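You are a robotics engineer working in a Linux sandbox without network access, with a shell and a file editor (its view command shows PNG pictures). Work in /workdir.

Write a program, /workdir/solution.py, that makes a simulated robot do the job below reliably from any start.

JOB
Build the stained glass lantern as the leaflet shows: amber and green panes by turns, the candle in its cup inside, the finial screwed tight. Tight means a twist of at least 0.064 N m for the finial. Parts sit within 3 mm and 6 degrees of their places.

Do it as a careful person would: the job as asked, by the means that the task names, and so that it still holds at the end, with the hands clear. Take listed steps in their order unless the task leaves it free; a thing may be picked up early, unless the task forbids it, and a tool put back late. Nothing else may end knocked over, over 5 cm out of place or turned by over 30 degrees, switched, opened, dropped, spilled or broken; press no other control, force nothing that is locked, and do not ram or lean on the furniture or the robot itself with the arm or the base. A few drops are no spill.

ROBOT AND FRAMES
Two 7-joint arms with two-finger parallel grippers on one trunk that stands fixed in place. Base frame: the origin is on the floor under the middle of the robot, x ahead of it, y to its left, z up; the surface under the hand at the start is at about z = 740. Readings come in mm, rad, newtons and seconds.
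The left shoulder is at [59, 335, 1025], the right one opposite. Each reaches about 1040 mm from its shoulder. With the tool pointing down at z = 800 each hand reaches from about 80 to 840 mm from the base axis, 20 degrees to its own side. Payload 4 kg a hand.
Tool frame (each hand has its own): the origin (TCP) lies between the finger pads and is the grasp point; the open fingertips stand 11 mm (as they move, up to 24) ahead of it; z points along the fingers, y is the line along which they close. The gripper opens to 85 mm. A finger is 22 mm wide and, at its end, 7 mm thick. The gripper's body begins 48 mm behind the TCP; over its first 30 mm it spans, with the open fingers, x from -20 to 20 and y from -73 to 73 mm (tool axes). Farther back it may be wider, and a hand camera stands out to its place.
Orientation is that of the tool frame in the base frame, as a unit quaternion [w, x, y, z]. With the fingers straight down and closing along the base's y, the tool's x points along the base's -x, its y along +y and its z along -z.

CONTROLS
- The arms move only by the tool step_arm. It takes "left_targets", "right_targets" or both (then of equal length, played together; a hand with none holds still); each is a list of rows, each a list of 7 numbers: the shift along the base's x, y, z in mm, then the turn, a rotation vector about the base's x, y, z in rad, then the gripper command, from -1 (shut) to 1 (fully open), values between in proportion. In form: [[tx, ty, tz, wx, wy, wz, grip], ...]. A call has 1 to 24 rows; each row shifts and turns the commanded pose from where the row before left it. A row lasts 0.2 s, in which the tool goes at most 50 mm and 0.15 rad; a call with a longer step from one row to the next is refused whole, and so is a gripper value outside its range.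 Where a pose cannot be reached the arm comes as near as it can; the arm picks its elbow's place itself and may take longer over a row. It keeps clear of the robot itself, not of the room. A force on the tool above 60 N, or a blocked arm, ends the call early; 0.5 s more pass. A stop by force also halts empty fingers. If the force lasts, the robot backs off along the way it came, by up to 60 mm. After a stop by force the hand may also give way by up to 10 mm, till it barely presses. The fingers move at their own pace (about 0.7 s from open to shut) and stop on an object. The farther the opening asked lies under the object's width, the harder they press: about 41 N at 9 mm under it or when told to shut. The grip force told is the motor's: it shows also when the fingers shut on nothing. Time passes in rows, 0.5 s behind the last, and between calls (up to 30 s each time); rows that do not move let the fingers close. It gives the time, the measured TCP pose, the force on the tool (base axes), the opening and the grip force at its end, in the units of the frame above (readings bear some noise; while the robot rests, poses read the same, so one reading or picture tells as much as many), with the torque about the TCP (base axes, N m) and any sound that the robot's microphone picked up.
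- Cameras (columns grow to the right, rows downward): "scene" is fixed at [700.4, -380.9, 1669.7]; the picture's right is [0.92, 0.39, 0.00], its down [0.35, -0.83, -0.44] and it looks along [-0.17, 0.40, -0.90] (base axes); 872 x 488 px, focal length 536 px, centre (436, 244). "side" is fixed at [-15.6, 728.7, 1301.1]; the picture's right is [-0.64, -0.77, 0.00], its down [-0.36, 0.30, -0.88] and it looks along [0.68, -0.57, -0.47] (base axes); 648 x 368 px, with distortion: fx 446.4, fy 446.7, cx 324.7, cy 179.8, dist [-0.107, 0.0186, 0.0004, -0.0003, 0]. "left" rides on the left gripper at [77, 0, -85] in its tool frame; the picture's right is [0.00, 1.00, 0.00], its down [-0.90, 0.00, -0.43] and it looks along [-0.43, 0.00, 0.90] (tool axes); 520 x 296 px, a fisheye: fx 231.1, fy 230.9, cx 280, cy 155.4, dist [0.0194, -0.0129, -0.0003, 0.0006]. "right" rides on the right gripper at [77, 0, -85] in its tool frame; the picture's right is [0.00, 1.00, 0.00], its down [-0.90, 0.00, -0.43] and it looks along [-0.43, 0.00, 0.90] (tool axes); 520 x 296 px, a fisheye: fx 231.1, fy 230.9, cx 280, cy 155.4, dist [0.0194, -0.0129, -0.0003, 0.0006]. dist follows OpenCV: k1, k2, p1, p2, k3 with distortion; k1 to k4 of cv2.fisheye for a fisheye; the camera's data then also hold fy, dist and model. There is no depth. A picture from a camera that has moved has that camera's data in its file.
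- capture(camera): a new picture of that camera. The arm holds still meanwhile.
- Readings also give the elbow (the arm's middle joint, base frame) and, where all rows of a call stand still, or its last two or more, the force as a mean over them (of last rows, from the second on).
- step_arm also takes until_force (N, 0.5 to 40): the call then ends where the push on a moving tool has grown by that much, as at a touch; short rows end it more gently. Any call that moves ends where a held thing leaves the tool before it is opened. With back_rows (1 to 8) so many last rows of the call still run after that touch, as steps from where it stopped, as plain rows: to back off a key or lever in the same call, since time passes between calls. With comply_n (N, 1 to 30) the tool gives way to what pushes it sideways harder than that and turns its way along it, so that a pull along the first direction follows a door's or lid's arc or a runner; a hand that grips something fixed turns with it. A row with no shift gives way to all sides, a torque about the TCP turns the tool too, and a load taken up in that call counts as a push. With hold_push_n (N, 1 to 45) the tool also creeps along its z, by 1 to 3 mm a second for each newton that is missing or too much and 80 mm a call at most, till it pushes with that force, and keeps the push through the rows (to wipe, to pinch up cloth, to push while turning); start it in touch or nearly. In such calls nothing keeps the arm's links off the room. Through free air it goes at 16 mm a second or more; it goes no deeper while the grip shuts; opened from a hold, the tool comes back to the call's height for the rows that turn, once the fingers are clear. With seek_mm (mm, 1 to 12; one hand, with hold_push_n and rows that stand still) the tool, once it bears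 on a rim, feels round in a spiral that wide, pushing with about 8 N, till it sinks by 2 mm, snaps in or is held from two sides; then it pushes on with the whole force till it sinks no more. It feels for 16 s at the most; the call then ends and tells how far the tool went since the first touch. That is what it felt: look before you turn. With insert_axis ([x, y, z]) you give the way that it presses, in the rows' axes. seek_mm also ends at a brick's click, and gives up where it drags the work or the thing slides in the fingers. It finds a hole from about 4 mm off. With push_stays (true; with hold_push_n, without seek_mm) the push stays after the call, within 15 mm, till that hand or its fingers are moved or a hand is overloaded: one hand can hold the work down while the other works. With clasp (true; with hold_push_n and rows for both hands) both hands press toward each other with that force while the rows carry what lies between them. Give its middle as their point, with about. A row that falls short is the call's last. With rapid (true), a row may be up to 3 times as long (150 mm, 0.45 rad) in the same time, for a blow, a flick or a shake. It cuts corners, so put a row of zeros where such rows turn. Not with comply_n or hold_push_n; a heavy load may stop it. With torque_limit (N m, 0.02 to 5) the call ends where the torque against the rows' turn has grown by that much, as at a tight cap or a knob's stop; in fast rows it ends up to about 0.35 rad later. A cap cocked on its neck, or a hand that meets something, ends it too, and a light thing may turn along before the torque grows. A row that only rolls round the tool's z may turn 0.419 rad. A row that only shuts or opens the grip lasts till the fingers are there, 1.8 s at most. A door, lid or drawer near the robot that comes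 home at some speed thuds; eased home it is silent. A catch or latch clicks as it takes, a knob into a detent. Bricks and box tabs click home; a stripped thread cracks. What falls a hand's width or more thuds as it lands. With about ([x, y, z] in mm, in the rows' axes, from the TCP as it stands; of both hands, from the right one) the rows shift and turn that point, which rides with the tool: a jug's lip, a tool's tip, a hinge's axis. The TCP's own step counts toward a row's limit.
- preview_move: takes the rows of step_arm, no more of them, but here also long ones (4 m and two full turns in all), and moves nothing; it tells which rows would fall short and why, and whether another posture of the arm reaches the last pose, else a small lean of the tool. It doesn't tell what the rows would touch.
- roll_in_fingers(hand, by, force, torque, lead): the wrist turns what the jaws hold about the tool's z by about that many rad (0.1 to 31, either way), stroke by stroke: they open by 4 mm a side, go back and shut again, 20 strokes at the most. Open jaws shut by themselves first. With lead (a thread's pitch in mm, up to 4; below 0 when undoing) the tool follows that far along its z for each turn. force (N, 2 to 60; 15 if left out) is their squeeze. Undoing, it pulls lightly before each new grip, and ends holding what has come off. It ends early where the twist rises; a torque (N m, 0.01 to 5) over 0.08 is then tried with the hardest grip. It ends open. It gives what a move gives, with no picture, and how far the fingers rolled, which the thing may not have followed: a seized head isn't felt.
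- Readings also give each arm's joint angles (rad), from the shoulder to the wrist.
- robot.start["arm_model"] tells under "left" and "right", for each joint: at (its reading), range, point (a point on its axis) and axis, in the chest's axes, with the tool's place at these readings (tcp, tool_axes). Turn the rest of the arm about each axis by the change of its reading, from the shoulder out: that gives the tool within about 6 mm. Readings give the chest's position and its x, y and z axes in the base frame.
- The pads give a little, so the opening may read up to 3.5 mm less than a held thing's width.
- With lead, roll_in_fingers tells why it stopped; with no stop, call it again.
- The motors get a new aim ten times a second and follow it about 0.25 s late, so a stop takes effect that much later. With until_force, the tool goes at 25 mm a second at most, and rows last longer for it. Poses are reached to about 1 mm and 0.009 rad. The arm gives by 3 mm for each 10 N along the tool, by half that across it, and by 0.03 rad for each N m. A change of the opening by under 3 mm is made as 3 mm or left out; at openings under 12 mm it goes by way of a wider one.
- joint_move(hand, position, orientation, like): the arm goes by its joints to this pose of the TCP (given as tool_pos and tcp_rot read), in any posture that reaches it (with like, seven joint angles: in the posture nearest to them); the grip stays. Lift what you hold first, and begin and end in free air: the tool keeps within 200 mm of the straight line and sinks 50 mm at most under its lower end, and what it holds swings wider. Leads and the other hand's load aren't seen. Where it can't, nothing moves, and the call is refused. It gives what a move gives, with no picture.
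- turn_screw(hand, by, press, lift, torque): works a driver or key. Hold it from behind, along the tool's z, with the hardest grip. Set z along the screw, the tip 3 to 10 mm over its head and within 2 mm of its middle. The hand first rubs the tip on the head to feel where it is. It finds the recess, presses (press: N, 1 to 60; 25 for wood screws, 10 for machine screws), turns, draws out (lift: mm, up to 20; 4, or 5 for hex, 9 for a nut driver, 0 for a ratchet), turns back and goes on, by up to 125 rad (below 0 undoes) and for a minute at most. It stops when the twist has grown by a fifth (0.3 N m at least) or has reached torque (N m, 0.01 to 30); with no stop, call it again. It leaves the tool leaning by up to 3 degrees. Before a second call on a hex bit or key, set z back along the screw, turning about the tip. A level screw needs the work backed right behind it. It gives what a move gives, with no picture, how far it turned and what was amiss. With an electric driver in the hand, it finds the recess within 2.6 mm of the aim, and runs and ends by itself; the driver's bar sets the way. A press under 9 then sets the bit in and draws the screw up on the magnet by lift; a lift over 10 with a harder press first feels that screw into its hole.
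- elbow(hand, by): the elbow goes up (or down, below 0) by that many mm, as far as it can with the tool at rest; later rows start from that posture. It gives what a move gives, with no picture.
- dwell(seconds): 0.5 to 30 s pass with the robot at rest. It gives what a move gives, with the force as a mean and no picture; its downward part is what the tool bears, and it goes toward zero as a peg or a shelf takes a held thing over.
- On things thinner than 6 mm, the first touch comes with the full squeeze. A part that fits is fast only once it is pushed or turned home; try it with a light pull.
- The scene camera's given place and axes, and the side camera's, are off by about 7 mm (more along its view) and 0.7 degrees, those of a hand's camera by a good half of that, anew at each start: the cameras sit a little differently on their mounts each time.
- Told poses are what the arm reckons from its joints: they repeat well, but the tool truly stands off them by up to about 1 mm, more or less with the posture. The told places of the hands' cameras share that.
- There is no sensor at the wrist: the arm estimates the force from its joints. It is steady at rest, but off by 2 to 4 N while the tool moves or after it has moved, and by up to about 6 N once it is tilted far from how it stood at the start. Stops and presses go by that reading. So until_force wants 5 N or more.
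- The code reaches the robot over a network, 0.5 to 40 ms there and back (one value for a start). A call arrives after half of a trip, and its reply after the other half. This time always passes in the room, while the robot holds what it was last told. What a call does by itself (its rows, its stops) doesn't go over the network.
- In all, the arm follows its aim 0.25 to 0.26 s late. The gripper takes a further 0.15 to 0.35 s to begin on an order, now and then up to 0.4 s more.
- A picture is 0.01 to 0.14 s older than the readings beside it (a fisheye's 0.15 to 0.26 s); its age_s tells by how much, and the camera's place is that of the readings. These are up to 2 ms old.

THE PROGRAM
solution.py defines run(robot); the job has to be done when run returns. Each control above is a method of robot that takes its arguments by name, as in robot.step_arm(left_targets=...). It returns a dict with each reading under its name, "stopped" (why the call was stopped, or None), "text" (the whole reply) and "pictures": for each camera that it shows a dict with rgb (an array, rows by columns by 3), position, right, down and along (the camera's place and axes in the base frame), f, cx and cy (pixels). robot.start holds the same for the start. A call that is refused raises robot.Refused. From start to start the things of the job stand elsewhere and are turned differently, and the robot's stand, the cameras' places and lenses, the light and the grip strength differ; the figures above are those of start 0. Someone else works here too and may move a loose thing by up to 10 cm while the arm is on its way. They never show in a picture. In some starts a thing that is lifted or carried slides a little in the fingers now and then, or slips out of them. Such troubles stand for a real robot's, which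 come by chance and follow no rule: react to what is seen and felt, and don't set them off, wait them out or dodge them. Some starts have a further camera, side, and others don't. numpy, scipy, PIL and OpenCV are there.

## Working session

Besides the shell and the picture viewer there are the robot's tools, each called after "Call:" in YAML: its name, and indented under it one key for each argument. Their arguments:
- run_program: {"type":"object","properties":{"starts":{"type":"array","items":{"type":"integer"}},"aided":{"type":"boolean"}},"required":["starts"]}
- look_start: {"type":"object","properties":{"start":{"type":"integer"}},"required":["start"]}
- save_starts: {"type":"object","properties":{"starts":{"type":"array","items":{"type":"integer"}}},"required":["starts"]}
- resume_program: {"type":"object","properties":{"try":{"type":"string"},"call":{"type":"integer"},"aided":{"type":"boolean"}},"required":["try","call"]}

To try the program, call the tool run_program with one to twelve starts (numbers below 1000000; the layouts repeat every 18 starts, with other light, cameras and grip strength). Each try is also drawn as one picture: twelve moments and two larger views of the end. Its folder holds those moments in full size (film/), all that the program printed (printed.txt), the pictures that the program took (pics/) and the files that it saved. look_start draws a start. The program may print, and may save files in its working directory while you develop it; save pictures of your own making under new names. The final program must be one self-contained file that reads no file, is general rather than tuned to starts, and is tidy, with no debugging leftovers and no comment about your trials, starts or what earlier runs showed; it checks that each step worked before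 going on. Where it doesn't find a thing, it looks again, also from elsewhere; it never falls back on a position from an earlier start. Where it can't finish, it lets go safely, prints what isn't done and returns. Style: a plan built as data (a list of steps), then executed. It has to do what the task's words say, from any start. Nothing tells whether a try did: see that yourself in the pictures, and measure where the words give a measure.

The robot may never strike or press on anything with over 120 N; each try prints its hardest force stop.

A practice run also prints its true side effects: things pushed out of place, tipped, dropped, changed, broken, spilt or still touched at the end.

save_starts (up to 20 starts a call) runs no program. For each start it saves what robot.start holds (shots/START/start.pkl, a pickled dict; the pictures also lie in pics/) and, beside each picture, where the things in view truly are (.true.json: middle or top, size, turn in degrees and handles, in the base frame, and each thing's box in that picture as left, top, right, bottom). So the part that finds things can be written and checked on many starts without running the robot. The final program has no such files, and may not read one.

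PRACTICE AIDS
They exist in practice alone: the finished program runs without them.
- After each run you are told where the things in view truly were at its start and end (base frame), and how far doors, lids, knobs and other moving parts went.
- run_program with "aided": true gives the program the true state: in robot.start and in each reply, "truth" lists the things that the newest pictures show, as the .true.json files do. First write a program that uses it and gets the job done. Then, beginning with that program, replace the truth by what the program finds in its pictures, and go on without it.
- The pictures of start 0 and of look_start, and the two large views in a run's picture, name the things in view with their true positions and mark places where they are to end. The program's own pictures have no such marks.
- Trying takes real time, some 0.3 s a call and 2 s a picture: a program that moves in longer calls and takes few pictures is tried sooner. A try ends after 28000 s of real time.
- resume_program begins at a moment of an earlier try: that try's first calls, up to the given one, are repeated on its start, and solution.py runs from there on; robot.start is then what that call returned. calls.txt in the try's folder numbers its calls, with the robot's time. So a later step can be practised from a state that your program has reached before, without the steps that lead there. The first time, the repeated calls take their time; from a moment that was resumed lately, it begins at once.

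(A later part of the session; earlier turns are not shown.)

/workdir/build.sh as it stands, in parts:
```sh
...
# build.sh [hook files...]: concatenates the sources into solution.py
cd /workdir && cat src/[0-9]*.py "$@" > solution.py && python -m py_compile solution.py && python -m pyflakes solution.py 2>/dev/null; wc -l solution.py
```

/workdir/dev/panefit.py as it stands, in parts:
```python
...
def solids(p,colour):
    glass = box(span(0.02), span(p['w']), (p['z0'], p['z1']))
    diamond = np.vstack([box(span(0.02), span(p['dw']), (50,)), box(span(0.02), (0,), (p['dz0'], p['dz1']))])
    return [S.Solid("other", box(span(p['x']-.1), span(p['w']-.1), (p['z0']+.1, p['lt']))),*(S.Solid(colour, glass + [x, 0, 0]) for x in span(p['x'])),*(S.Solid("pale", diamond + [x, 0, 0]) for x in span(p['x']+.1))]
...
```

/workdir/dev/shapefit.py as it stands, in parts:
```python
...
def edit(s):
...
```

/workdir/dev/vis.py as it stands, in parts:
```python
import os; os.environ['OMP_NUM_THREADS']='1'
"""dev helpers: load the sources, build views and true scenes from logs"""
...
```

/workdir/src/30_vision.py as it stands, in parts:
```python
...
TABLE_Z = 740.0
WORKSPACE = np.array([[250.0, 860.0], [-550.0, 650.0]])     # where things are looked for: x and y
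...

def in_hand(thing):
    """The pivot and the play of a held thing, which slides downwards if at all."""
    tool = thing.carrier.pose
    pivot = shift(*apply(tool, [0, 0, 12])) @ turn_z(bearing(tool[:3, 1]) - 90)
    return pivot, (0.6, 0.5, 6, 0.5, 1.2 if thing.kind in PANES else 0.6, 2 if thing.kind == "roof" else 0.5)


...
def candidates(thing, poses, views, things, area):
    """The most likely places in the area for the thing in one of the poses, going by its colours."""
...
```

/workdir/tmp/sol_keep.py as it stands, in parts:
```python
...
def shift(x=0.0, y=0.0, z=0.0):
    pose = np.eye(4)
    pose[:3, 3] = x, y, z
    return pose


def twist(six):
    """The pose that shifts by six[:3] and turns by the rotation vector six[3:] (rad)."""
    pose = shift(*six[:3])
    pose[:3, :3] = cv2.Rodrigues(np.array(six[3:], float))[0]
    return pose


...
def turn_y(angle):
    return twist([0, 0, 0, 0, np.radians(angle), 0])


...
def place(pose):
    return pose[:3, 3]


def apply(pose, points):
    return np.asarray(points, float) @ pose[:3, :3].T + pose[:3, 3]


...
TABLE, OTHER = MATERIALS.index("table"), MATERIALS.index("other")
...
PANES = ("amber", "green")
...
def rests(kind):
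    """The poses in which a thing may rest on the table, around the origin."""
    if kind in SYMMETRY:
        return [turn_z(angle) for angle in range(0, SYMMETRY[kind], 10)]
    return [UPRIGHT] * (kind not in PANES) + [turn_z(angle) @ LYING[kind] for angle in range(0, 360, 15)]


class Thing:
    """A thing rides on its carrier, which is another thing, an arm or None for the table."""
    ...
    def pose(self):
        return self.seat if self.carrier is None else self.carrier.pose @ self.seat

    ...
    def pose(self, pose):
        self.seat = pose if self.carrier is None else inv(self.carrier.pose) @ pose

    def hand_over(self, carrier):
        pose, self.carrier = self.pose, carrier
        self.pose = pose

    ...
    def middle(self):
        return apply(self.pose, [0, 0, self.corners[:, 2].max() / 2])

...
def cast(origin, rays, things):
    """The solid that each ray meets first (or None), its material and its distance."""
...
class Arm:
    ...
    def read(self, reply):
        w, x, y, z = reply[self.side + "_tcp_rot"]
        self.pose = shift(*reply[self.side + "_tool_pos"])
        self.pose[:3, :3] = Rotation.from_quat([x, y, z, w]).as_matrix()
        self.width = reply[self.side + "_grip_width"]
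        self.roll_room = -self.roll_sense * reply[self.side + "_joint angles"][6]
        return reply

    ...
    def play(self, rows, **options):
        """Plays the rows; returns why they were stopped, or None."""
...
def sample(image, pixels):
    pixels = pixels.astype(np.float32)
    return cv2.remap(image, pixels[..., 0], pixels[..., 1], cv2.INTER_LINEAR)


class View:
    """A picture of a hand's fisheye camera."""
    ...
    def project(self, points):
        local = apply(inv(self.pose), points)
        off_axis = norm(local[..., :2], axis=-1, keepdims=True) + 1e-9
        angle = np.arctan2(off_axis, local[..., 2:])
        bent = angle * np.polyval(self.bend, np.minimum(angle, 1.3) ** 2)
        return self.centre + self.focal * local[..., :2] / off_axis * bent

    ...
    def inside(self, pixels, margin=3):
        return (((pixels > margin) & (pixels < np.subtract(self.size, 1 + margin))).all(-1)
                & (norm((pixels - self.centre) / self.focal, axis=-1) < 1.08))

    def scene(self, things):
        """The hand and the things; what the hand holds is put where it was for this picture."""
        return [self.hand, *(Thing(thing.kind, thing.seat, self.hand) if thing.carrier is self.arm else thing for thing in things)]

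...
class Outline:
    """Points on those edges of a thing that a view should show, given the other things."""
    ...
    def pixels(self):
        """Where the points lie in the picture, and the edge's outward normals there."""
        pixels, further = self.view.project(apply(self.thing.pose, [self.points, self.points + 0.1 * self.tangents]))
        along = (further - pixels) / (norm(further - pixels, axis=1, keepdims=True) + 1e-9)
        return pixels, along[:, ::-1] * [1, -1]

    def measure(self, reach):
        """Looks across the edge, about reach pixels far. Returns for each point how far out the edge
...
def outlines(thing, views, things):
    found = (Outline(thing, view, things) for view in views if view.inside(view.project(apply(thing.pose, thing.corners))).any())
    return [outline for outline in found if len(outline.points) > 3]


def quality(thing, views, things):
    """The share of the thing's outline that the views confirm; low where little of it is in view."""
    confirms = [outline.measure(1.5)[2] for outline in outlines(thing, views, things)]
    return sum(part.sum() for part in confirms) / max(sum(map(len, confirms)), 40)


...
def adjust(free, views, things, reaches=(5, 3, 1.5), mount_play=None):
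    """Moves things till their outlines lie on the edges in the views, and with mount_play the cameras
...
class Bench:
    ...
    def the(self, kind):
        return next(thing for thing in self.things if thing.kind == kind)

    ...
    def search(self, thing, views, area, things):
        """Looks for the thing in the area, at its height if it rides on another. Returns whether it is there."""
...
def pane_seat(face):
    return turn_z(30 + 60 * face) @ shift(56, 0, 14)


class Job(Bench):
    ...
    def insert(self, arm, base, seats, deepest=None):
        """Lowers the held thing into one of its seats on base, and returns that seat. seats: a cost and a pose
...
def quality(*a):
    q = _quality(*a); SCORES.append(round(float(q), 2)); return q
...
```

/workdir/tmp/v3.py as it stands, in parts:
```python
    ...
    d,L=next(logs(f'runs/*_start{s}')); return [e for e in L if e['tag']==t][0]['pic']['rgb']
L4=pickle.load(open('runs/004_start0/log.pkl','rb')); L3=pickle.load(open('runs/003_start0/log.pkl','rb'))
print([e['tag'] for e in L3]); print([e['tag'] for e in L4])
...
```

View /workdir/tmp/ortho.png

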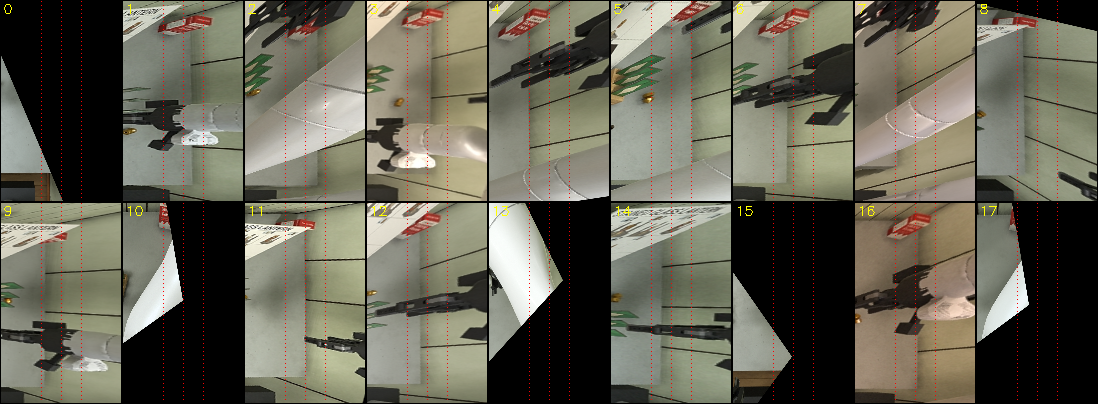

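```bash
cd /workdir && grep -h "fit finial in_seat" runs/020_*/notes.txt | cut -c1-120; grep -h "in_seat" runs/020_*/notes.txt | python -c "
import sys,re,collections,numpy as np
D=collections.defaultdict(list)
for l in sys.stdin:
    m=re.match(r'\s*fit (\w+) in_seat (\w+) (\[.*?\]) moved (\[.*?\])',l); D[m[1]].append((max(eval(m[3])),*eval(m[4]),m[2]=='OK'))
for k,v in D.items():
    v=np.array(v); print(k,len(v),'qmin',np.sort(v[:,0])[:4],'xy max',np.hypot(v[:,1],v[:,2]).max().round(1),'z',v[:,3].min(),v[:,3].max(),'sd',v[:,3].std().round(1),'ok',v[:,4].mean())
"; grep -h "lower short" runs/020_*/notes.txt | awk '{print $3}' | sort -n | awk '{a[NR]=$1} END{print a[1],a[2],a[int(NR/2)],a[NR-2],a[NR-1],a[NR]}'; grep -h "roll_in" runs/020_*/notes.txt | sed 's/.*screw_finial//' | cut -c1-75 | paste - - - - | sed 's/fingers rolled: //g; s/strokes: //g; s/stopped: the twist at[a-z ]*/T/g'
```

```text
   fit finial in_seat OK [0.81, 0.86, 0.52] moved [-0.6, -0.5, -0.1] err [-1.0, -0.5, -0.1] tilt 0/0.1
   fit finial in_seat FAIL [0.46, 0.46, 0.38] moved [0.0, 0.0, 0.0] err [0.8, 0.1, -0.0] tilt 0/0.0
   fit finial in_seat OK [0.53, 0.49, 0.38] moved [-0.3, -0.2, 0.1] err [-0.2, -0.4, 0.1] tilt 0/0.0
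   fit finial in_seat OK [0.79, 0.58, 0.56] moved [0.3, 0.2, -1.6] err [0.4, -1.0, -1.6] tilt 0/0.1
   fit finial in_seat OK [0.79, 0.44, 0.37] moved [-0.4, -0.1, -2.1] err [-0.7, -1.0, -2.1] tilt 0/0.1
   fit finial in_seat FAIL [0.46, 0.4, 0.39] moved [0.0, 0.0, 0.0] err [-0.8, 0.2, -0.0] tilt 0/0.0
   fit finial in_seat OK [0.57, 0.53, 0.54] moved [-0.2, 0.5, 1.0] err [-1.3, 0.8, 1.0] tilt 0/0.1
   fit finial in_seat OK [0.58, 0.48, 0.4] moved [0.2, -0.1, 1.3] err [1.1, 1.7, 1.3] tilt 0/0.0
   fit finial in_seat OK [0.76, 0.51, 0.47] moved [0.4, -0.1, -1.9] err [0.8, -0.1, -1.9] tilt 0/0.1
   fit finial in_seat OK [0.81, 0.65, 0.54] moved [0.4, 0.1, -1.5] err [-0.6, -0.5, -1.5] tilt 0/0.1
   fit finial in_seat OK [0.82, 0.53, 0.5] moved [0.4, -0.1, -1.0] err [0.4, -1.1, -1.0] tilt 0/0.1
   fit finial in_seat OK [0.8, 0.38, 0.41] moved [-0.1, -0.1, -2.0] err [0.4, 0.4, -2.0] tilt 0/0.0
   fit finial in_seat OK [0.57, 0.55, 0.27] moved [0.1, 0.1, 3.1] err [1.2, -1.5, 3.1] tilt 0/0.0
cup 12 qmin [0.74 0.77 0.78 0.79] xy max 1.8 z -2.2 3.8 sd 1.4 ok 1.0
candle 12 qmin [0.88 0.89 0.9  0.91] xy max 1.1 z -1.4 2.0 sd 1.0 ok 1.0
amber 37 qmin [0.54 0.54 0.6  0.6 ] xy max 1.1 z -2.8 4.2 sd 1.2 ok 1.0
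green 35 qmin [0.74 0.74 0.75 0.75] xy max 0.9 z -3.3 3.5 sd 1.4 ok 1.0
roof 11 qmin [0.83 0.87 0.89 0.9 ] xy max 1.8 z -0.7 1.6 sd 0.7 ok 1.0
finial 13 qmin [0.46 0.46 0.53 0.57] xy max 0.8 z -2.1 3.1 sd 1.5 ok 0.8461538461538461
-2.1 -1.1 0.4 2.4 2.7 2.7
 ['13.614', '5']	 ['15.533', '6']	 ['8.43', '5', 'T	 ['0.14', '2', 'T
 ['17.802', '6']	 ['15.708', '6']	 ['3.944', '4', 'T	 ['0.035', '2', 'T
 ['17.802', '6']	 ['15.882', '6']	 ['3.822', '4', 'T	 ['0.035', '2', 'T
 ['13.614', '5']	 ['15.533', '6']	 ['8.43', '5', 'T	 ['0.035', '2', 'T
 ['13.963', '5']	 ['15.708', '6']	 ['7.871', '5', 'T	 ['0.035', '2', 'T
 ['17.802', '6']	 ['15.708', '6']	 ['3.944', '4', 'T	 ['0.035', '2', 'T
 ['16.057', '6']	 ['15.359', '6']	 ['6.301', '5', 'T	 ['0.035', '2', 'T
 ['17.628', '6']	 ['15.882', '6']	 ['4.381', '4', 'T	 ['0.035', '2', 'T
 ['17.802', '6']	 ['15.708', '6']	 ['4.381', '4', 'T	 ['0.035', '2', 'T
 ['13.614', '5']	 ['15.533', '6']	 ['8.325', '5', 'T	 ['0.035', '2', 'T
 ['17.977', '6']	 ['12.566', '5']	 ['6.964', '5', 'T	 ['0.035', '2', 'T
```

```bash
cd /workdir && cat runs/020_*/notes.txt | python -c "
import sys,re,collections,numpy as np
D=collections.defaultdict(list); tag=''
for l in sys.stdin:
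    m=re.match(r'\[\d+\] t=\d+ call=\d+ \w+ (\S+)',l)
    if m: tag=m[1].split('<')[0]
    m=re.match(r'\s*fit (\w+) (\w+) (\w+) (\[.*?\]) moved (\[.*?\])(?: err (\[.*?\]))?',l)
    if m and m[4]!='[]':
        q=eval(m[4]); e=eval(m[6]) if m[6] else [0,0,0]
        D[(m[1] if m[1] not in('amber','green') else 'pane',m[2],tag)].append((max(q),m[3]=='OK',np.hypot(*e[:2]),e[2]))
for k,v in sorted(D.items()):
    v=np.array(v); ok=v[v[:,1]>0]; 
    if len(ok): print(*k,len(v),'| q',np.sort(ok[:,0])[:4],'| fails',v[v[:,1]==0][:,0][:8],'| exy',np.sort(ok[:,2])[-2:].round(1),'ez',ok[:,3].min(),ok[:,3].max())
"
```

```text
candle in_hand look_at_load 13 | q [0.44 0.74 0.75 0.75] | fails [] | exy [1.7 4.7] ez -4.4 0.4
candle in_seat leave 12 | q [0.88 0.89 0.9  0.91] | fails [] | exy [2.2 2.6] ez -2.4 1.0
candle on_table grasp 41 | q [0.5  0.6  0.64 0.73] | fails [0.42] | exy [3.3 4.1] ez -2.4 0.0
candle on_table look_from 14 | q [0.72 0.9  0.93 0.94] | fails [0.66 0.66] | exy [1.3 2.7] ez -2.4 -0.0
cup in_hand look_at_load 12 | q [0.59 0.6  0.62 0.63] | fails [] | exy [1.8 2.1] ez -1.5 0.3
cup in_seat leave 12 | q [0.74 0.77 0.78 0.79] | fails [] | exy [1.7 1.8] ez -2.2 3.8
cup on_table grasp 36 | q [0.62 0.64 0.64 0.64] | fails [] | exy [1.7 2.1] ez 0.0 0.0
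cup on_table look_from 14 | q [0.65 0.71 0.72 0.75] | fails [] | exy [1.6 1.8] ez 0.0 0.0
finial in_hand look_at_load 36 | q [0.34 0.4  0.44 0.49] | fails [] | exy [2.  3.3] ez -1.8 2.5
finial in_seat look_from 2 | q [0.53 0.57] | fails [] | exy [0.4 1.5] ez 0.1 1.0
finial in_seat screw_finial 11 | q [0.57 0.58 0.76 0.79] | fails [0.46 0.46] | exy [1.9 2. ] ez -2.1 3.1
finial on_table grasp 108 | q [0.68 0.71 0.72 0.72] | fails [] | exy [2.8 2.8] ez 0.0 0.1
finial on_table look_from 14 | q [0.88 0.89 0.89 0.89] | fails [] | exy [2.1 2.2] ez 0.1 0.1
finial on_table stand_up 11 | q [0.87 0.87 0.88 0.88] | fails [] | exy [3.8 4.8] ez -0.0 -0.0
frame on_table fetch_frame 26 | q [0.78 0.85 0.86 0.87] | fails [0.35 0.13 0.25 0.26 0.34 0.17 0.24] | exy [1.5 1.6] ez 0.5 0.5
frame on_table grasp 40 | q [0.8  0.8  0.8  0.87] | fails [] | exy [1.6 1.7] ez 0.5 0.5
frame on_table leave 106 | q [0.52 0.52 0.56 0.61] | fails [0. 0. 0. 0. 0. 0. 0. 0.] | exy [2.3 3.2] ez 0.5 0.5
frame on_table look_at_load 108 | q [0.68 0.68 0.68 0.7 ] | fails [0.15] | exy [2.3 4. ] ez 0.5 0.5
frame on_table look_from 15 | q [0.69 0.73 0.75 0.81] | fails [] | exy [1.8 2. ] ez 0.5 0.5
pane in_hand look_at_load 72 | q [0.68 0.82 0.83 0.83] | fails [] | exy [1.9 2.3] ez -2.1 1.7
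pane in_seat leave 71 | q [0.54 0.54 0.6  0.6 ] | fails [] | exy [2.1 3. ] ez -3.3 4.2
pane in_seat look_from 1 | q [0.87] | fails [] | exy [1.6] ez -0.2 -0.2
pane in_slot grasp 146 | q [0.51 0.58 0.58 0.59] | fails [] | exy [2.6 2.8] ez -0.3 -0.0
pane in_slot recover 1 | q [0.74] | fails [] | exy [2.9] ez -0.0 -0.0
pane on_table recover 1 | q [0.93] | fails [] | exy [0.3] ez 0.0 0.0
rack on_table grasp 73 | q [0.58 0.59 0.59 0.61] | fails [] | exy [3.1 4.9] ez 0.0 0.0
rack on_table look_from 28 | q [0.76 0.8  0.8  0.8 ] | fails [] | exy [463.  535.7] ez 0.0 0.0
roof in_hand look_at_load 22 | q [0.86 0.87 0.87 0.87] | fails [] | exy [1.7 2.1] ez -1.3 1.1
roof in_seat leave 11 | q [0.83 0.87 0.89 0.9 ] | fails [] | exy [1.6 2.2] ez -0.7 1.6
roof on_table grasp 33 | q [0.8  0.82 0.83 0.83] | fails [] | exy [1.7 1.9] ez 0.0 0.0
roof on_table look_at_load 11 | q [0.87 0.88 0.89 0.91] | fails [] | exy [1.1 1.3] ez -0.0 -0.0
roof on_table look_from 16 | q [0.74 0.8  0.83 0.86] | fails [] | exy [2.1 2.5] ez -0.0 -0.0
roof on_table screw_finial 22 | q [0.85 0.87 0.89 0.91] | fails [] | exy [2.  2.1] ez -0.0 -0.0
```

```bash
cd /workdir && cat > dev/replay.py <<'E'
import os; os.environ['OMP_NUM_THREADS']='1'
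import sys,types,pickle,glob,numpy as np,cv2
sys.path.insert(0,'dev')
np.set_printoptions(precision=2,suppress=True,linewidth=220)
def load(edit=None):
    m=types.ModuleType('sol'); sys.modules['sol']=m
    s=''.join(open(f).read() for f in sorted(glob.glob('src/[0-9]*.py')))
    if edit: s=edit(s)
    exec(compile(s,'sol','exec'),m.__dict__); return m
S=load()
class FakeArm:
    def __init__(s,side): s.side=side; s.mount=np.eye(4); s.whites=[]
class Run:
    def __init__(s,path):
        s.L=pickle.load(open(path+'/log.pkl','rb')); s.arms={k:FakeArm(k) for k in('left','right')}
        for e in s.L[:8]: s.view(e)
    def view(s,e):
        a=s.arms[e['side']]; a.pose=e['tool']; a.width=e['w']; a.mount=e['mount']; v=S.View(a,e['pic']); v.raw=e['pic']['rgb']; return v
    def things(s,e):
        T=[S.Thing(k,p) for k,p in e['belief']]
        if e['held'] is not None and e['held'] is not False: a=s.arms[e['side']]; a.pose=e['tool']; T[e['held']].hand_over(a)
        return T
def draw(view,things,which=None,scale=3,crop=None,gamma=0.75):
    im=(255*(view.raw/255.)**gamma).astype(np.uint8)
    im=cv2.resize(im,None,fx=scale,fy=scale,interpolation=cv2.INTER_CUBIC)
    for t in (things if which is None else which):
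        o=S.Outline(t,view,things)
        if len(o.points)<1: continue
        px,n=o.pixels(); off,cl,ok,_=o.measure(1.5)
        for p,c in zip(px,ok):
            cv2.circle(im,tuple(np.round(((p+.5)*scale-.5)*16).astype(int).tolist()),14,(0,255,0) if c>.5 else (255,0,0),-1,cv2.LINE_AA,4)
    if crop is not None:
        x0,y0,x1,y1=[int(c*scale) for c in crop]; im=im[y0:y1,x0:x1]
    return im
def best(thing,starts,play,views,things):
    seat=thing.seat; out=(0,seat)
    for p in starts:
        thing.pose=p; S.adjust({thing:play(thing)},views,things,reaches=(5,3,2,1.5)); q=S.quality(thing,views,things)
        if q>out[0]: out=(q,thing.seat)
    thing.seat=seat
    return out
E
cat > tmp/neg.py <<'E'
import sys; sys.path.insert(0,'dev')
from replay import *
import collections
D=collections.defaultdict(list)
for path in sorted(glob.glob('runs/020_*'))[int(sys.argv[1])::2]:
    R=Run(path); L=R.L
    for i,e in enumerate(L):
        tag=e['tag']
        if tag.startswith('leave'):
            v=R.view(e); T=R.things(e); fr=next(t for t in T if t.kind=='frame')
            def neg(name,kind,pose):
                t=S.Thing(kind,pose); q,seat=best(t,[S.shift(z=h)@pose for h in(0,8,16)],S.in_seat,[v],T+[t])
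                D[name].append(round(q,2) if S.norm((S.place(seat)-S.place(pose))[:2])<4.5 else 0)
            if 'fit_roof' in tag: neg('finial seat','finial',next(t for t in T if t.kind=='roof').pose@S.shift(z=67))
            if 'fit_round' in tag:
                c=next(t for t in T if t.kind=='candle')
                if S.norm(c.middle[:2]-fr.middle[:2])>20: neg('candle seat','candle',fr.pose@S.shift(z=37))
            if 'fit_pane' in tag:
                free=[f for f in range(6) if not any(S.norm(S.place(t.pose)-S.place(fr.pose@S.pane_seat(f)))<8 for t in T)]
                if free:
                    f=min(free,key=lambda f:S.norm(S.place(fr.pose@S.pane_seat(f))[:2]-S.place(e['tool'])[:2])); neg('pane seat','green' if f%2 else 'amber',fr.pose@S.pane_seat(f))
        if tag.startswith('grasp') and 'fit_pane' in tag and e['w']>65:
            v=R.view(e); T=R.things(e)
            rack=min((t for t in T if t.kind=='rack'),key=lambda t:S.norm(t.middle-S.place(e['tool'])))
            kind=min((t for t in T if t.kind in S.PANES),key=lambda t:S.norm(t.middle-S.place(e['tool']))).kind
            for s in S.SLOTS:
                P=rack.pose@s
                if not any(S.norm(S.place(t.pose)-S.place(P))<8 for t in T if t.kind in S.PANES):
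                    t=S.Thing(kind,P); D['pane slot'].append(round(best(t,[P,P@S.turn_y(2)],S.in_slot,[v],T+[t])[0],2))
        if tag.startswith('grasp') and 'fit_pane' not in tag and e['tool'][2,3]>880 and e['w']>40:
            v=R.view(e); T=R.things(e)
            t=min((t for t in T if t.kind in('cup','candle','finial','roof')),key=lambda t:S.norm(t.middle[:2]-S.place(e['tool'])[:2]))
            for d in (20,35,60):
                a=np.random.rand()*7
                q,seat=best(t,[S.shift(d*np.cos(a),d*np.sin(a))@t.pose],S.on_table,[v],T)
                if S.norm(S.place(seat)-S.place(t.pose))>5: D[t.kind+' moved'].append(round(q,2))
for k,v in D.items(): print(k,len(v),np.sort(v)[::-1][:10])
E
(python tmp/neg.py 0 > tmp/n0.txt & python tmp/neg.py 1 > tmp/n1.txt; wait; cat tmp/n0.txt tmp/n1.txt | sort)
```

```text
candle moved 10 [0.22 0.18 0.17 0.09 0.08 0.08 0.05 0.04 0.01 0.01]
candle moved 18 [0.13 0.13 0.12 0.11 0.11 0.11 0.1  0.09 0.08 0.07]
candle seat 6 [0.45 0.44 0.26 0.1  0.09 0.03]
candle seat 6 [0.52 0.44 0.31 0.13 0.   0.  ]
cup moved 10 [0.29 0.2  0.16 0.13 0.12 0.11 0.07 0.04 0.01 0.01]
cup moved 8 [0.21 0.17 0.13 0.09 0.09 0.04 0.02 0.01]
finial moved 21 [0.43 0.4  0.36 0.35 0.34 0.34 0.34 0.19 0.18 0.17]
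finial moved 22 [0.91 0.4  0.39 0.38 0.37 0.36 0.34 0.33 0.28 0.24]
finial seat 5 [0.08 0.07 0.07 0.04 0.01]
finial seat 6 [0.07 0.06 0.06 0.06 0.05 0.02]
pane seat 30 [0.27 0.25 0.24 0.21 0.19 0.17 0.17 0.15 0.15 0.14]
pane seat 30 [0.4  0.28 0.25 0.24 0.23 0.2  0.19 0.18 0.16 0.16]
pane slot 36 [0.44 0.43 0.42 0.36 0.34 0.26 0.25 0.23 0.21 0.17]
pane slot 36 [0.47 0.47 0.41 0.29 0.25 0.24 0.24 0.24 0.21 0.2 ]
roof moved 15 [0.34 0.34 0.3  0.29 0.27 0.22 0.22 0.2  0.18 0.13]
roof moved 17 [0.37 0.32 0.32 0.28 0.25 0.24 0.23 0.22 0.21 0.19]
```

```bash
cd /workdir && cat > tmp/low.py <<'E'
import sys; sys.path.insert(0,'dev')
from replay import *
import re
pat,lim=sys.argv[1],float(sys.argv[2]); cases=[]
for path in sorted(glob.glob(sys.argv[3] if len(sys.argv)>3 else 'runs/020_*')):
    for l in open(path+'/notes.txt'):
        m=re.match(r'\[(\d+)\] t=',l)
        if m: i=int(m[1])
        m=re.match(r'\s*fit (\w+) (\w+) (\w+) (\[.*?\])',l)
        if m and re.search(pat,m[1]+' '+m[2]) and m[4]!='[]' and max(eval(m[4]))<lim: cases.append((max(eval(m[4])),path,i,m[1],m[2]))
tiles=[]; seen=set()
for q,path,i,kind,play in sorted(cases):
    if (path,play) in seen: continue
    seen.add((path,play))
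    R=Run(path); e=R.L[i]; v=R.view(e); T=R.things(e)
    t=min((t for t in T if t.kind==kind),key=lambda t:S.norm(t.middle[:2]-S.place(e['tool'])[:2]))
    t.seat=best(t,[t.pose],getattr(S,play),[v],T)[1]
    c=v.project(t.middle); x0=int(np.clip(c[0]-70,0,380)); y0=int(np.clip(c[1]-60,0,176))
    im=draw(v,T,[t],crop=(x0,y0,x0+140,y0+120)); cv2.putText(im,f'{path[-7:]} {i} {play} {q}',(3,14),0,.5,(255,255,0)); tiles.append(im)
    if len(tiles)==6: break
while len(tiles)%3: tiles.append(0*tiles[0])
cv2.imwrite('tmp/low.png',np.vstack([np.hstack(tiles[k:k+3]) for k in range(0,len(tiles),3)])[...,::-1])
E
python tmp/low.py '(amber|green) in_s' 0.63
```

```text
(no output)
```

View /workdir/tmp/low.png

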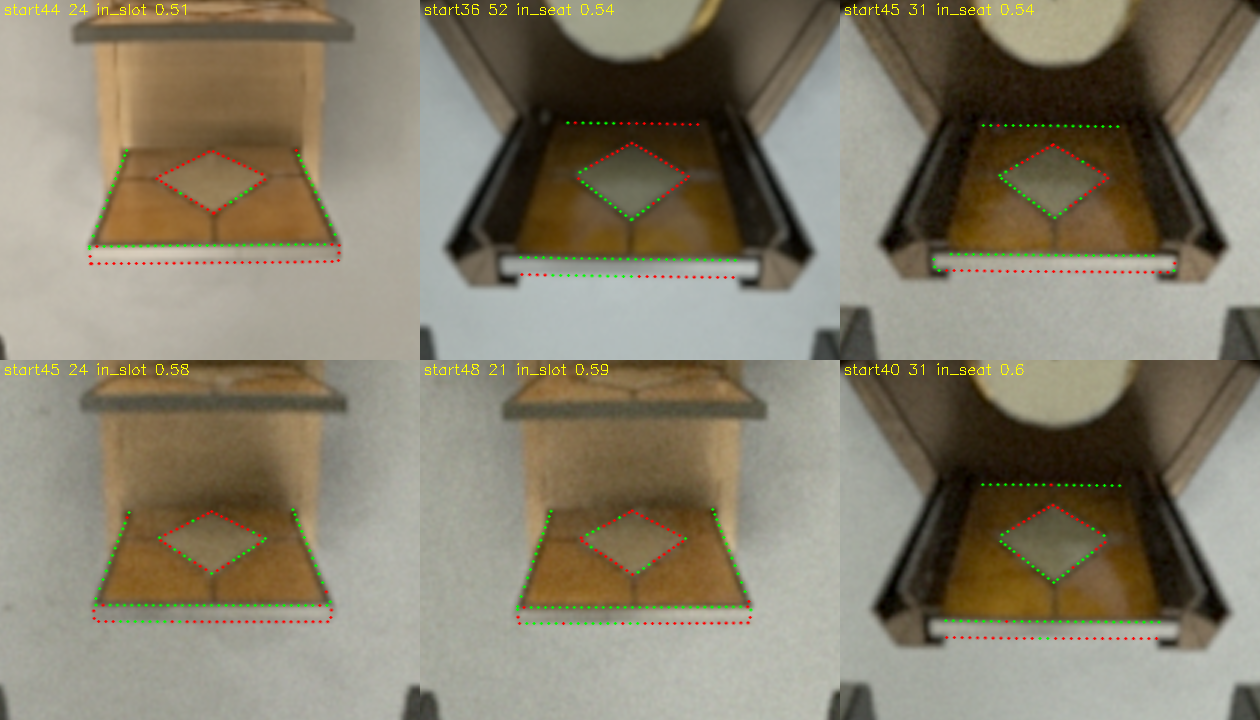

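```bash
cd /workdir && cat > tmp/neg2.py <<'E'
import sys; sys.path.insert(0,'dev')
from replay import *
import collections
D=collections.defaultdict(list)
def presence(thing,view,things):
    px=view.project(S.apply(thing.pose,thing.corners)); lo,hi=px.min(0),px.max(0)
    g=np.stack(np.meshgrid(*(np.linspace(a,b,24) for a,b in zip(lo,hi))),-1).reshape(-1,2); g=g[view.inside(g)]
    if len(g)==0: return 0
    rays=view.rays(g); o=S.place(view.pose)
    others=[t for t in things if t is not thing]
    w=S.cast(o,rays,view.scene(others+[thing]))[1]; wo=S.cast(o,rays,view.scene(others))[1]
    k=(w!=wo)&(w==thing.solids[1 if thing.kind in S.PANES else 0].material)
    if k.sum()<5: return -1
    odds=S.sample(view.odds,g[k][None])[0]; r=np.arange(k.sum())
    return (odds[r,w[k]]>odds[r,wo[k]]).mean() if 0 else (odds[r,w[k]]>0.15).mean()
def score(name,t,starts,play,v,T):
    seat0=t.seat
    q,seat=best(t,starts,play,[v],T); t.seat=seat
    os_=S.outlines(t,[v],T); c=np.concatenate([o.measure(1.5)[2][o.materials[0]!=S.OTHER] for o in os_]) if os_ else np.zeros(1)
    D[name].append((q,c.sum()/max(len(c),40),presence(t,v,T))); t.seat=seat0
for path in sorted(glob.glob('runs/020_*'))[int(sys.argv[1])::2]:
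    R=Run(path); L=R.L
    for i,e in enumerate(L):
        tag=e['tag']
        if tag.startswith('leave') and 'fit_pane' in tag:
            v=R.view(e); T=R.things(e); fr=next(t for t in T if t.kind=='frame')
            t=min((t for t in T if t.kind in S.PANES),key=lambda t:S.norm(t.middle-S.place(e['tool'])))
            score('seat+'+t.kind,t,[t.pose],S.in_seat,v,T)
            free=[f for f in range(6) if not any(S.norm(S.place(t.pose)-S.place(fr.pose@S.pane_seat(f)))<8 for t in T)]
            for f in free[:2]:
                t=S.Thing('green' if f%2 else 'amber',fr.pose@S.pane_seat(f)); score('seat-'+t.kind,t,[t.pose],S.in_seat,v,T+[t])
        if tag.startswith('grasp') and 'fit_pane' in tag and e['w']>65:
            v=R.view(e); T=R.things(e)
            rack=min((t for t in T if t.kind=='rack'),key=lambda t:S.norm(t.middle-S.place(e['tool'])))
            t=min((t for t in T if t.kind in S.PANES),key=lambda t:S.norm(t.middle-S.place(e['tool']))); kind=t.kind
            score('slot+'+kind,t,[t.pose,t.pose@S.turn_y(2),t.pose@S.turn_y(-2)],S.in_slot,v,T)
            for s in S.SLOTS:
                P=rack.pose@s
                if not any(S.norm(S.place(t.pose)-S.place(P))<8 for t in T if t.kind in S.PANES):
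                    t=S.Thing(kind,P); score('slot-'+kind,t,[P,P@S.turn_y(2)],S.in_slot,v,T+[t])
pickle.dump(dict(D),open(f'tmp/n{sys.argv[1]}.pkl','wb'))
E
python tmp/neg2.py 0 & python tmp/neg2.py 1; wait; python - <<'E'
import pickle,numpy as np
np.set_printoptions(precision=2,suppress=True,linewidth=200)
A,B=(pickle.load(open(f'/workdir/tmp/n{k}.pkl','rb')) for k in(0,1))
for k in sorted(A):
    v=np.array(A[k]+B[k]); s=np.sort(v,0); s=s[:4] if '+' in k else s[::-1][:4]
    print(k,len(v),*s.T)
E
```

```text
seat+amber 36 [0.54 0.54 0.58 0.59] [0.57 0.65 0.69 0.7 ] [0.81 0.83 0.88 0.88]
seat+green 35 [0.72 0.73 0.74 0.74] [0.74 0.8  0.81 0.84] [0.92 0.94 0.95 0.95]
seat-amber 12 [0.25 0.16 0.13 0.13] [0.23 0.17 0.16 0.15] [0.01 0.01 0.   0.  ]
seat-green 96 [0.34 0.28 0.21 0.18] [0.32 0.21 0.21 0.2 ] [0.01 0.01 0.01 0.  ]
slot+amber 36 [0.45 0.55 0.57 0.59] [0.46 0.6  0.64 0.65] [0.81 0.82 0.83 0.85]
slot+green 37 [0.73 0.73 0.76 0.77] [0.9  0.92 0.92 0.93] [0.86 0.86 0.87 0.94]
slot-amber 36 [0.44 0.43 0.42 0.4 ] [0.69 0.67 0.62 0.52] [0.56 0.5  0.48 0.29]
slot-green 36 [0.47 0.47 0.35 0.27] [0.3  0.29 0.29 0.25] [0.07 0.05 0.02 0.  ]
```

```bash
cd /workdir && cat > tmp/neg3.py <<'E'
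import sys; sys.path.insert(0,'dev')
from replay import *
import collections
D=collections.defaultdict(list)
def presence(thing,view,things):
    px=view.project(S.apply(thing.pose,thing.corners)); lo,hi=px.min(0),px.max(0)
    g=np.stack(np.meshgrid(*(np.linspace(a,b,24) for a,b in zip(lo,hi))),-1).reshape(-1,2); g=g[view.inside(g)]
    if len(g)==0: return 0,0
    rays=view.rays(g); o=S.place(view.pose)
    others=[t for t in things if t is not thing]
    w=S.cast(o,rays,view.scene(others+[thing]))[1]; wo=S.cast(o,rays,view.scene(others))[1]
    k=(w!=wo)&(w!=S.OTHER)
    if k.sum()<5: return -1,-1
    odds=S.sample(view.odds,g[k][None])[0]; r=np.arange(k.sum())
    return (odds[r,w[k]]>0.15).mean(), (odds[:,[m for m in thing.materials if m!=S.OTHER]].sum(1)>0.3).mean()
def score(name,t,starts,play,v,T,far=None):
    seat0=t.seat; p0=t.middle
    q,seat=best(t,starts,play,[v],T); t.seat=seat
    if far is None or S.norm(t.middle-p0)>far: D[name].append((q,*presence(t,v,T)))
    t.seat=seat0
for path in sorted(glob.glob('runs/020_*'))[int(sys.argv[1])::2]:
    R=Run(path); L=R.L
    for i,e in enumerate(L):
        tag=e['tag']
        if 'survey' in tag or ('36' in path and 28<i<34): continue
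        v=R.view(e); T=R.things(e); fr=next(t for t in T if t.kind=='frame'); the=lambda k:next(t for t in T if t.kind==k)
        near=lambda kinds:min((t for t in T if t.kind in kinds),key=lambda t:S.norm(t.middle[:2]-S.place(e['tool'])[:2]))
        def neg(name,kind,pose): t=S.Thing(kind,pose); score(name,t,[pose],S.in_seat,v,T+[t])
        if tag.startswith('leave') and 'fit_pane' in tag:
            t=near(S.PANES); score(t.kind+' seat+',t,[t.pose],S.in_seat,v,T); score('frame +',fr,[fr.pose],S.on_table,v,T)
            free=[f for f in range(6) if not any(S.norm(S.place(t.pose)-S.place(fr.pose@S.pane_seat(f)))<8 for t in T)]
            for f in free[:1]: k='green' if f%2 else 'amber'; neg(k+' seat-',k,fr.pose@S.pane_seat(f))
        if tag.startswith('leave') and 'fit_roof' in tag:
            neg('finial seat-','finial',the('roof').pose@S.shift(z=67)); score('roof seat+',the('roof'),[the('roof').pose],S.in_seat,v,T)
        if tag.startswith('leave') and 'fit_round' in tag:
            if S.norm(the('candle').middle[:2]-fr.middle[:2])>20: neg('candle seat-','candle',fr.pose@S.shift(z=37)); t=the('cup')
            else: t=the('candle')
            score(t.kind+' seat+',t,[t.pose],S.in_seat,v,T)
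        if tag=='screw_finial': t=the('finial'); score('finial seat+',t,[t.pose],S.in_seat,v,T)
        if tag.startswith('look_at_load') and e['held'] is not None:
            t=T[e['held']]; score(t.kind+' hand+',t,[t.pose,S.shift(z=-7)@t.pose],S.in_hand,v,T)
        if tag.startswith('grasp') and 'fit_pane' in tag and e['w']>65:
            rack=near(['rack']); t=near(S.PANES); kind=t.kind
            score('rack +',rack,[rack.pose],S.on_table,v,T)
            score(kind+' slot+',t,[t.pose,t.pose@S.turn_y(2),t.pose@S.turn_y(-2)],S.in_slot,v,T)
            for s in S.SLOTS:
                P=rack.pose@s
                if not any(S.norm(S.place(t.pose)-S.place(P))<8 for t in T if t.kind in S.PANES):
                    t=S.Thing(kind,P); score(kind+' slot-',t,[P,P@S.turn_y(2)],S.in_slot,v,T+[t])
        if tag.startswith('grasp') and 'fit_pane' not in tag:
            t=near(('cup','candle','finial','roof','frame')); score(t.kind+' +',t,[t.pose],S.on_table,v,T)
            if e['tool'][2,3]>880:
              for d in (20,35):
                a=np.random.rand()*7; score(t.kind+' -',t,[S.shift(d*np.cos(a),d*np.sin(a))@t.pose],S.on_table,v,T,far=7)
pickle.dump(dict(D),open(f'tmp/n{sys.argv[1]}.pkl','wb'))
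E
python tmp/neg3.py 0 & python tmp/neg3.py 1; wait; python - <<'E'
import pickle,numpy as np
np.set_printoptions(precision=2,suppress=True,linewidth=200)
A,B=(pickle.load(open(f'/workdir/tmp/n{k}.pkl','rb')) for k in(0,1))
for k in sorted(A):
    v=np.array(A[k]+B.get(k,[])); v=np.c_[v,np.sqrt(v[:,0]*abs(v[:,2]))]; s=np.sort(v,0); s=s[:3] if '+' in k else s[::-1][:3]
    print(k.ljust(13),len(v),*s.T)
E
```

```text
amber hand+   37 [0.68 0.82 0.83] [0.84 0.84 0.87] [0.74 0.75 0.79] [0.71 0.8  0.82]
amber seat+   36 [0.52 0.54 0.58] [0.73 0.75 0.83] [0.64 0.65 0.68] [0.58 0.62 0.64]
amber slot+   36 [0.45 0.55 0.56] [0.78 0.82 0.82] [0.72 0.72 0.73] [0.57 0.64 0.65]
amber slot-   36 [0.44 0.43 0.42] [0.51 0.41 0.41] [0.74 0.58 0.56] [0.53 0.47 0.46]
candle +      49 [0.73 0.75 0.76] [0.42 0.42 0.43] [0.91 0.94 0.94] [0.83 0.83 0.87]
candle -      40 [0.61 0.42 0.39] [0.6  0.57 0.53] [0.8  0.73 0.66] [0.56 0.53 0.47]
candle hand+  12 [0.74 0.75 0.75] [0.41 0.43 0.47] [0.96 0.96 0.97] [0.85 0.86 0.86]
candle seat+  12 [0.88 0.9  0.9 ] [0.96 0.97 0.98] [1. 1. 1.] [0.94 0.95 0.95]
candle seat-  12 [0.51 0.45 0.44] [0.65 0.63 0.62] [0.71 0.7  0.69] [0.6  0.57 0.55]
cup +         57 [0.05 0.1  0.1 ] [0.53 0.62 0.64] [0.42 0.44 0.48] [0.14 0.23 0.26]
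cup -         27 [0.37 0.34 0.16] [0.66 0.63 0.59] [0.64 0.6  0.57] [0.49 0.35 0.3 ]
cup hand+     12 [0.59 0.6  0.62] [0.92 0.93 0.93] [0.87 0.88 0.88] [0.72 0.72 0.74]
cup seat+     12 [0.72 0.76 0.77] [0.44 0.6  0.76] [0.22 0.57 0.62] [0.41 0.68 0.69]
finial +      108 [0.68 0.71 0.72] [0.64 0.67 0.68] [0.6  0.62 0.64] [0.71 0.72 0.75]
finial -      37 [0.49 0.4  0.39] [0.69 0.61 0.56] [0.64 0.56 0.52] [0.56 0.46 0.43]
finial hand+  36 [0.34 0.4  0.44] [0.78 0.79 0.8 ] [0.74 0.75 0.76] [0.51 0.58 0.6 ]
finial seat+  22 [0.44 0.47 0.48] [0.75 0.75 0.77] [0.72 0.72 0.73] [0.56 0.58 0.6 ]
finial seat-  11 [0.09 0.08 0.07] [0.05 0.05 0.03] [0.03 0.03 0.02] [0.05 0.04 0.03]
frame +       73 [0.56 0.59 0.65] [0.87 0.88 0.88] [0.87 0.89 0.89] [0.72 0.73 0.78]
frame -       2 [0.33 0.12] [0.72 0.38] [0.81 0.56] [0.51 0.26]
green hand+   35 [0.85 0.86 0.87] [0.92 0.94 0.94] [0.9  0.91 0.91] [0.91 0.91 0.91]
green seat+   35 [0.72 0.73 0.74] [0.82 0.84 0.86] [0.8  0.82 0.83] [0.8  0.8  0.81]
green seat-   60 [0.3  0.17 0.17] [0.13 0.09 0.08] [0.07 0.06 0.06] [0.1  0.1  0.09]
green slot+   37 [0.73 0.73 0.76] [0.88 0.89 0.89] [0.86 0.88 0.91] [0.83 0.85 0.85]
green slot-   36 [0.47 0.47 0.34] [0.12 0.11 0.09] [0.68 0.66 0.32] [0.57 0.56 0.25]
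rack +        73 [0.58 0.6  0.6 ] [0.47 0.48 0.51] [0.4  0.44 0.45] [0.49 0.51 0.52]
roof +        33 [0.8  0.82 0.83] [0.97 0.97 0.97] [0.96 0.97 0.97] [0.88 0.9  0.9 ]
roof -        22 [0.38 0.36 0.34] [0.85 0.84 0.82] [0.91 0.91 0.89] [0.57 0.57 0.55]
roof hand+    22 [0.86 0.87 0.87] [0.95 0.95 0.95] [0.96 0.96 0.96] [0.91 0.92 0.92]
roof seat+    11 [0.83 0.87 0.89] [0.9  0.95 0.95] [0.89 0.94 0.95] [0.86 0.91 0.92]
```

```bash
cd /workdir && cat >> src/30_vision.py <<'E'


def tumbled(thing, spot, views, things):
    """The pose near a spot, at any tilt, in which the thing's body covers most of its colours."""
    dice = np.random.default_rng(0)
    body = thing.solids[thing.kind in PANES]
    points = dice.dirichlet([0.4 / len(body.points)] * len(body.points), 60) @ (body.points - body.middle) * 0.9
    materials, shares = list(set(thing.materials) - {OTHER}), []
    for view in views:
        rays = view.rays(view.grid).reshape(-1, 3)
        shown = cast(place(view.pose), rays, view.scene(other for other in things if other is not thing))[1]
        explained = ndimage.binary_dilation(np.isin(shown, [body.material, OTHER]).reshape(view.grid.shape[:2]))
        share = cv2.resize(view.odds[..., materials].sum(2) + view.odds[..., body.material], shown.reshape(explained.shape).shape[::-1],
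                           interpolation=cv2.INTER_AREA)
        shares.append(np.where(explained, np.minimum(share, 0.5), share))
    turns = Rotation.random(4000, dice)
    places = dice.uniform([-40, -40, 0], [40, 40, 90], (4000, 3)) + [*spot[:2], TABLE_Z]
    for spread in (1.0, 0.7, 0.5, 0.3, 0.2, 0.1, 0.05, 0.0):
        spun = np.einsum("nij,kj->nki", turns.as_matrix(), points)
        places[:, 2] = np.maximum(places[:, 2], TABLE_Z - spun[..., 2].min(1))
        score = sum(sample(share, (view.project(spun + places[:, None]) - 1.5) / 4).mean(1) for view, share in zip(views, shares))
        best = np.repeat(np.argsort(-score)[:50], 30)
        turns = Rotation.from_rotvec(dice.normal(0, 0.35 * spread, (len(best), 3))) * turns[best]
        places = places[best] + dice.normal(0, 12 * spread, (len(best), 3))
    return twist([*places[0], *turns[0].as_rotvec()]) @ shift(*-body.middle)
E
python - <<'E'
p='/workdir/src/30_vision.py'; s=open(p).read()
s=s.replace('''def in_hand(thing):''','''def anyhow(thing):
    """The pivot and the play of a thing that may be tilted or off the table."""
    return shift(*thing.middle), (6, 6, 6, 8, 8, 8)


def in_hand(thing):''')
open(p,'w').write(s)
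E
cat > tmp/tum.py <<'E'
import sys; sys.path.insert(0,'dev')
from replay import *
import time
NAMES = {'frame': 'lantern frame', 'cup': 'candle cup', 'candle': 'lantern candle', 'roof': 'lantern roof', 'finial': 'finial', 'rack': 'pane rack', 'amber': 'amber pane', 'green': 'green pane'}
tiles=[]
for path in sorted(glob.glob('runs/021_*'))[int(sys.argv[1])::2]:
    R=Run(path); L=R.L; found=[]
    idx=[i for i,e in enumerate(L) if e['tag'].startswith('dropped')]
    for i in idx[::3]:
        E=L[i:i+3]; kind=E[0]['tag'].split()[1]; V=[R.view(e) for e in E]; T=[t for t in R.things(E[-1]) if t.middle[1]<1500]+found
        truth={tuple(t['centre']):t for e in E for t in e['truth'] if t['name']==NAMES[kind]}
        truth=[t for t in truth.values() if not any(o.kind==kind and S.norm(o.middle-t['centre'])<8 for o in T)]
        if not truth: print(path[-2:],kind,'not in view'); continue
        centre=S.place(E[0]['tool']); tr=min(truth,key=lambda t:S.norm(t['centre']-centre))
        t0=time.time(); t=S.Thing(kind,S.UPRIGHT); area=np.clip(centre[:2,None]+[-180,180],S.WORKSPACE[:,:1],S.WORKSPACE[:,1:])
        C=S.candidates(t,S.rests(kind),V,T+[t],area); q1,s1=best(t,C,S.on_table,V,T+[t]); t.seat=s1; e1=S.norm(t.middle-tr['centre'])
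        spots=[]
        for c in C:
            t.seat=c
            if all(S.norm(t.middle-s)>40 for s in spots): spots.append(t.middle)
        starts=[S.tumbled(t,s,V,T) for s in (spots[:2]+[centre])]
        q2,s2=best(t,starts,S.anyhow,V,T+[t]); t.seat=s2
        tilt=np.degrees(np.arccos(t.pose[2,2]))
        print(path[-2:],i,kind,tr['centre'],tr['tilt'],'| rest q %.2f err %.0f'%(q1,e1),'| tumbled q %.2f err %.1f tilt %.0f'%(q2,S.norm(t.middle-tr['centre']),tilt),'%.0fs'%(time.time()-t0),flush=True)
        if q1>q2-0.05: t.seat=s1
        if S.norm(t.middle-tr['centre'])<8: found.append(t)
E
python tmp/tum.py 0 > tmp/n0.txt 2>&1 & python tmp/tum.py 1 > tmp/n1.txt 2>&1; wait; cat tmp/n0.txt tmp/n1.txt
```

```text
54 11 cup [482.0, 102.0, 752.0] 0 | rest q 0.72 err 0 | tumbled q 0.72 err 1.9 tilt 55 1s
54 17 candle [701.0, -102.0, 761.0] 180 | rest q 0.92 err 4 | tumbled q 0.98 err 5.6 tilt 177 1s
54 28 amber [684.0, 102.0, 742.0] 90 | rest q 0.87 err 1 | tumbled q 0.30 err 42.3 tilt 21 1s
54 33 amber [602.0, 257.0, 812.0] 38 | rest q 0.19 err 84 | tumbled q 0.55 err 21.9 tilt 166 1s
54 39 green [633.0, -131.0, 742.0] 90 | rest q 0.93 err 1 | tumbled q 0.41 err 43.9 tilt 153 1s
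54 44 green [554.0, -110.0, 752.0] 79 | rest q 0.88 err 10 | tumbled q 0.39 err 60.0 tilt 151 1s
54 49 green [535.0, -149.0, 760.0] 101 | rest q 0.63 err 46 | tumbled q 0.45 err 65.7 tilt 156 1s
54 55 roof [519.0, 442.0, 778.0] 0 | rest q 0.95 err 1 | tumbled q 0.25 err 52.2 tilt 54 1s
57 11 cup [418.0, 33.0, 752.0] 0 | rest q 0.90 err 1 | tumbled q 0.82 err 1.1 tilt 116 1s
57 17 candle [596.0, -83.0, 759.0] 90 | rest q 0.87 err 5 | tumbled q 0.91 err 3.6 tilt 97 1s
57 25 amber [677.0, 88.0, 742.0] 90 | rest q 0.90 err 1 | tumbled q 0.50 err 53.2 tilt 164 1s
57 30 amber [536.0, 77.0, 770.0] 75 | rest q 0.44 err 28 | tumbled q 0.52 err 23.0 tilt 25 1s
57 37 green [590.0, -193.0, 768.0] 90 | rest q 0.00 err 949 | tumbled q 0.33 err 72.2 tilt 97 0s
57 42 green [590.0, -193.0, 768.0] 90 | rest q 0.96 err 143 | tumbled q 0.47 err 133.9 tilt 156 1s
57 47 green [590.0, -193.0, 768.0] 90 | rest q 0.95 err 143 | tumbled q 0.43 err 123.3 tilt 158 1s
57 53 roof [619.0, 413.0, 778.0] 0 | rest q 0.99 err 0 | tumbled q 0.20 err 57.5 tilt 120 1s
60 11 cup [486.0, 118.0, 752.0] 0 | rest q 0.73 err 2 | tumbled q 0.66 err 2.4 tilt 65 1s
60 17 candle [490.0, -77.0, 759.0] 90 | rest q 0.95 err 3 | tumbled q 0.95 err 4.5 tilt 89 1s
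60 25 amber [673.0, 242.0, 798.0] 2 | rest q 0.39 err 168 | tumbled q 0.49 err 13.2 tilt 7 1s
60 30 amber [585.0, 20.0, 781.0] 94 | rest q 0.31 err 307 | tumbled q 0.48 err 24.6 tilt 178 1s
60 35 amber [584.0, 4.0, 798.0] 29 | rest q 0.33 err 318 | tumbled q 0.53 err 29.2 tilt 15 1s
60 40 green [550.0, -159.0, 742.0] 90 | rest q 0.94 err 2 | tumbled q 0.42 err 56.9 tilt 150 1s
60 45 green [572.0, -327.0, 742.0] 90 | rest q 0.99 err 1 | tumbled q 0.55 err 176.0 tilt 154 1s
60 50 green [626.0, -115.0, 756.0] 87 | rest q 0.73 err 14 | tumbled q 0.32 err 47.9 tilt 173 1s
55 11 cup [583.0, 48.0, 779.0] 89 | rest q 0.00 err 965 | tumbled q 0.89 err 2.0 tilt 92 0s
55 17 candle [444.0, 25.0, 761.0] 0 | rest q 0.94 err 4 | tumbled q 0.94 err 5.1 tilt 179 1s
55 28 amber [548.0, 309.0, 798.0] 0 | rest q 0.00 err 977 | tumbled q 0.66 err 2.0 tilt 1 0s
55 33 amber [598.0, 305.0, 798.0] 3 | rest q 0.00 err 1005 | tumbled q 0.56 err 6.7 tilt 173 0s
55 38 green [583.0, -79.0, 783.0] 109 | rest q 0.00 err 940 | tumbled q 0.73 err 3.5 tilt 72 0s
55 43 green [583.0, -163.0, 798.0] 4 | rest q 0.00 err 962 | tumbled q 0.31 err 25.4 tilt 172 0s
55 48 green [583.0, -163.0, 798.0] 4 | rest q 0.00 err 962 | tumbled q 0.57 err 138.1 tilt 34 0s
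55 54 roof [659.0, 399.0, 788.0] 8 | rest q 0.49 err 10 | tumbled q 0.24 err 55.7 tilt 94 1s
58 11 cup [424.0, 258.0, 752.0] 0 | rest q 0.84 err 0 | tumbled q 0.74 err 6.6 tilt 62 1s
58 17 candle [421.0, 112.0, 761.0] 0 | rest q 0.95 err 4 | tumbled q 0.96 err 4.9 tilt 180 1s
58 25 amber [592.0, 279.0, 768.0] 90 | rest q 0.00 err 972 | tumbled q 0.46 err 32.5 tilt 148 0s
58 30 amber [592.0, 279.0, 768.0] 90 | rest q 0.93 err 231 | tumbled q 0.43 err 213.6 tilt 163 1s
58 35 amber [604.0, 371.0, 804.0] 17 | rest q 0.92 err 169 | tumbled q 0.44 err 138.5 tilt 161 1s
58 43 green [522.0, -19.0, 777.0] 77 | rest q 0.56 err 41 | tumbled q 0.55 err 19.7 tilt 76 1s
58 48 green [522.0, -20.0, 777.0] 77 | rest q 0.92 err 136 | tumbled q 0.57 err 118.5 tilt 138 1s
62 11 cup [508.0, 171.0, 752.0] 0 | rest q 0.95 err 1 | tumbled q 0.76 err 5.6 tilt 107 1s
62 17 candle [730.0, 78.0, 779.0] 166 | rest q 0.00 err 1053 | tumbled q 0.43 err 236.1 tilt 94 0s
62 28 amber [695.0, 64.0, 742.0] 90 | rest q 0.91 err 2 | tumbled q 0.38 err 48.0 tilt 142 1s
62 33 amber [676.0, 190.0, 742.0] 90 | rest q 0.90 err 0 | tumbled q 0.48 err 56.6 tilt 165 1s
62 38 amber [626.0, -78.0, 769.0] 103 | rest q 0.00 err 957 | tumbled q 0.56 err 256.5 tilt 154 0s
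62 43 green [538.0, 6.0, 782.0] 90 | rest q 0.00 err 908 | tumbled q 0.37 err 35.4 tilt 33 0s
62 48 green [566.0, -148.0, 798.0] 2 | rest q 0.00 err 950 | tumbled q 0.69 err 0.5 tilt 2 0s
```

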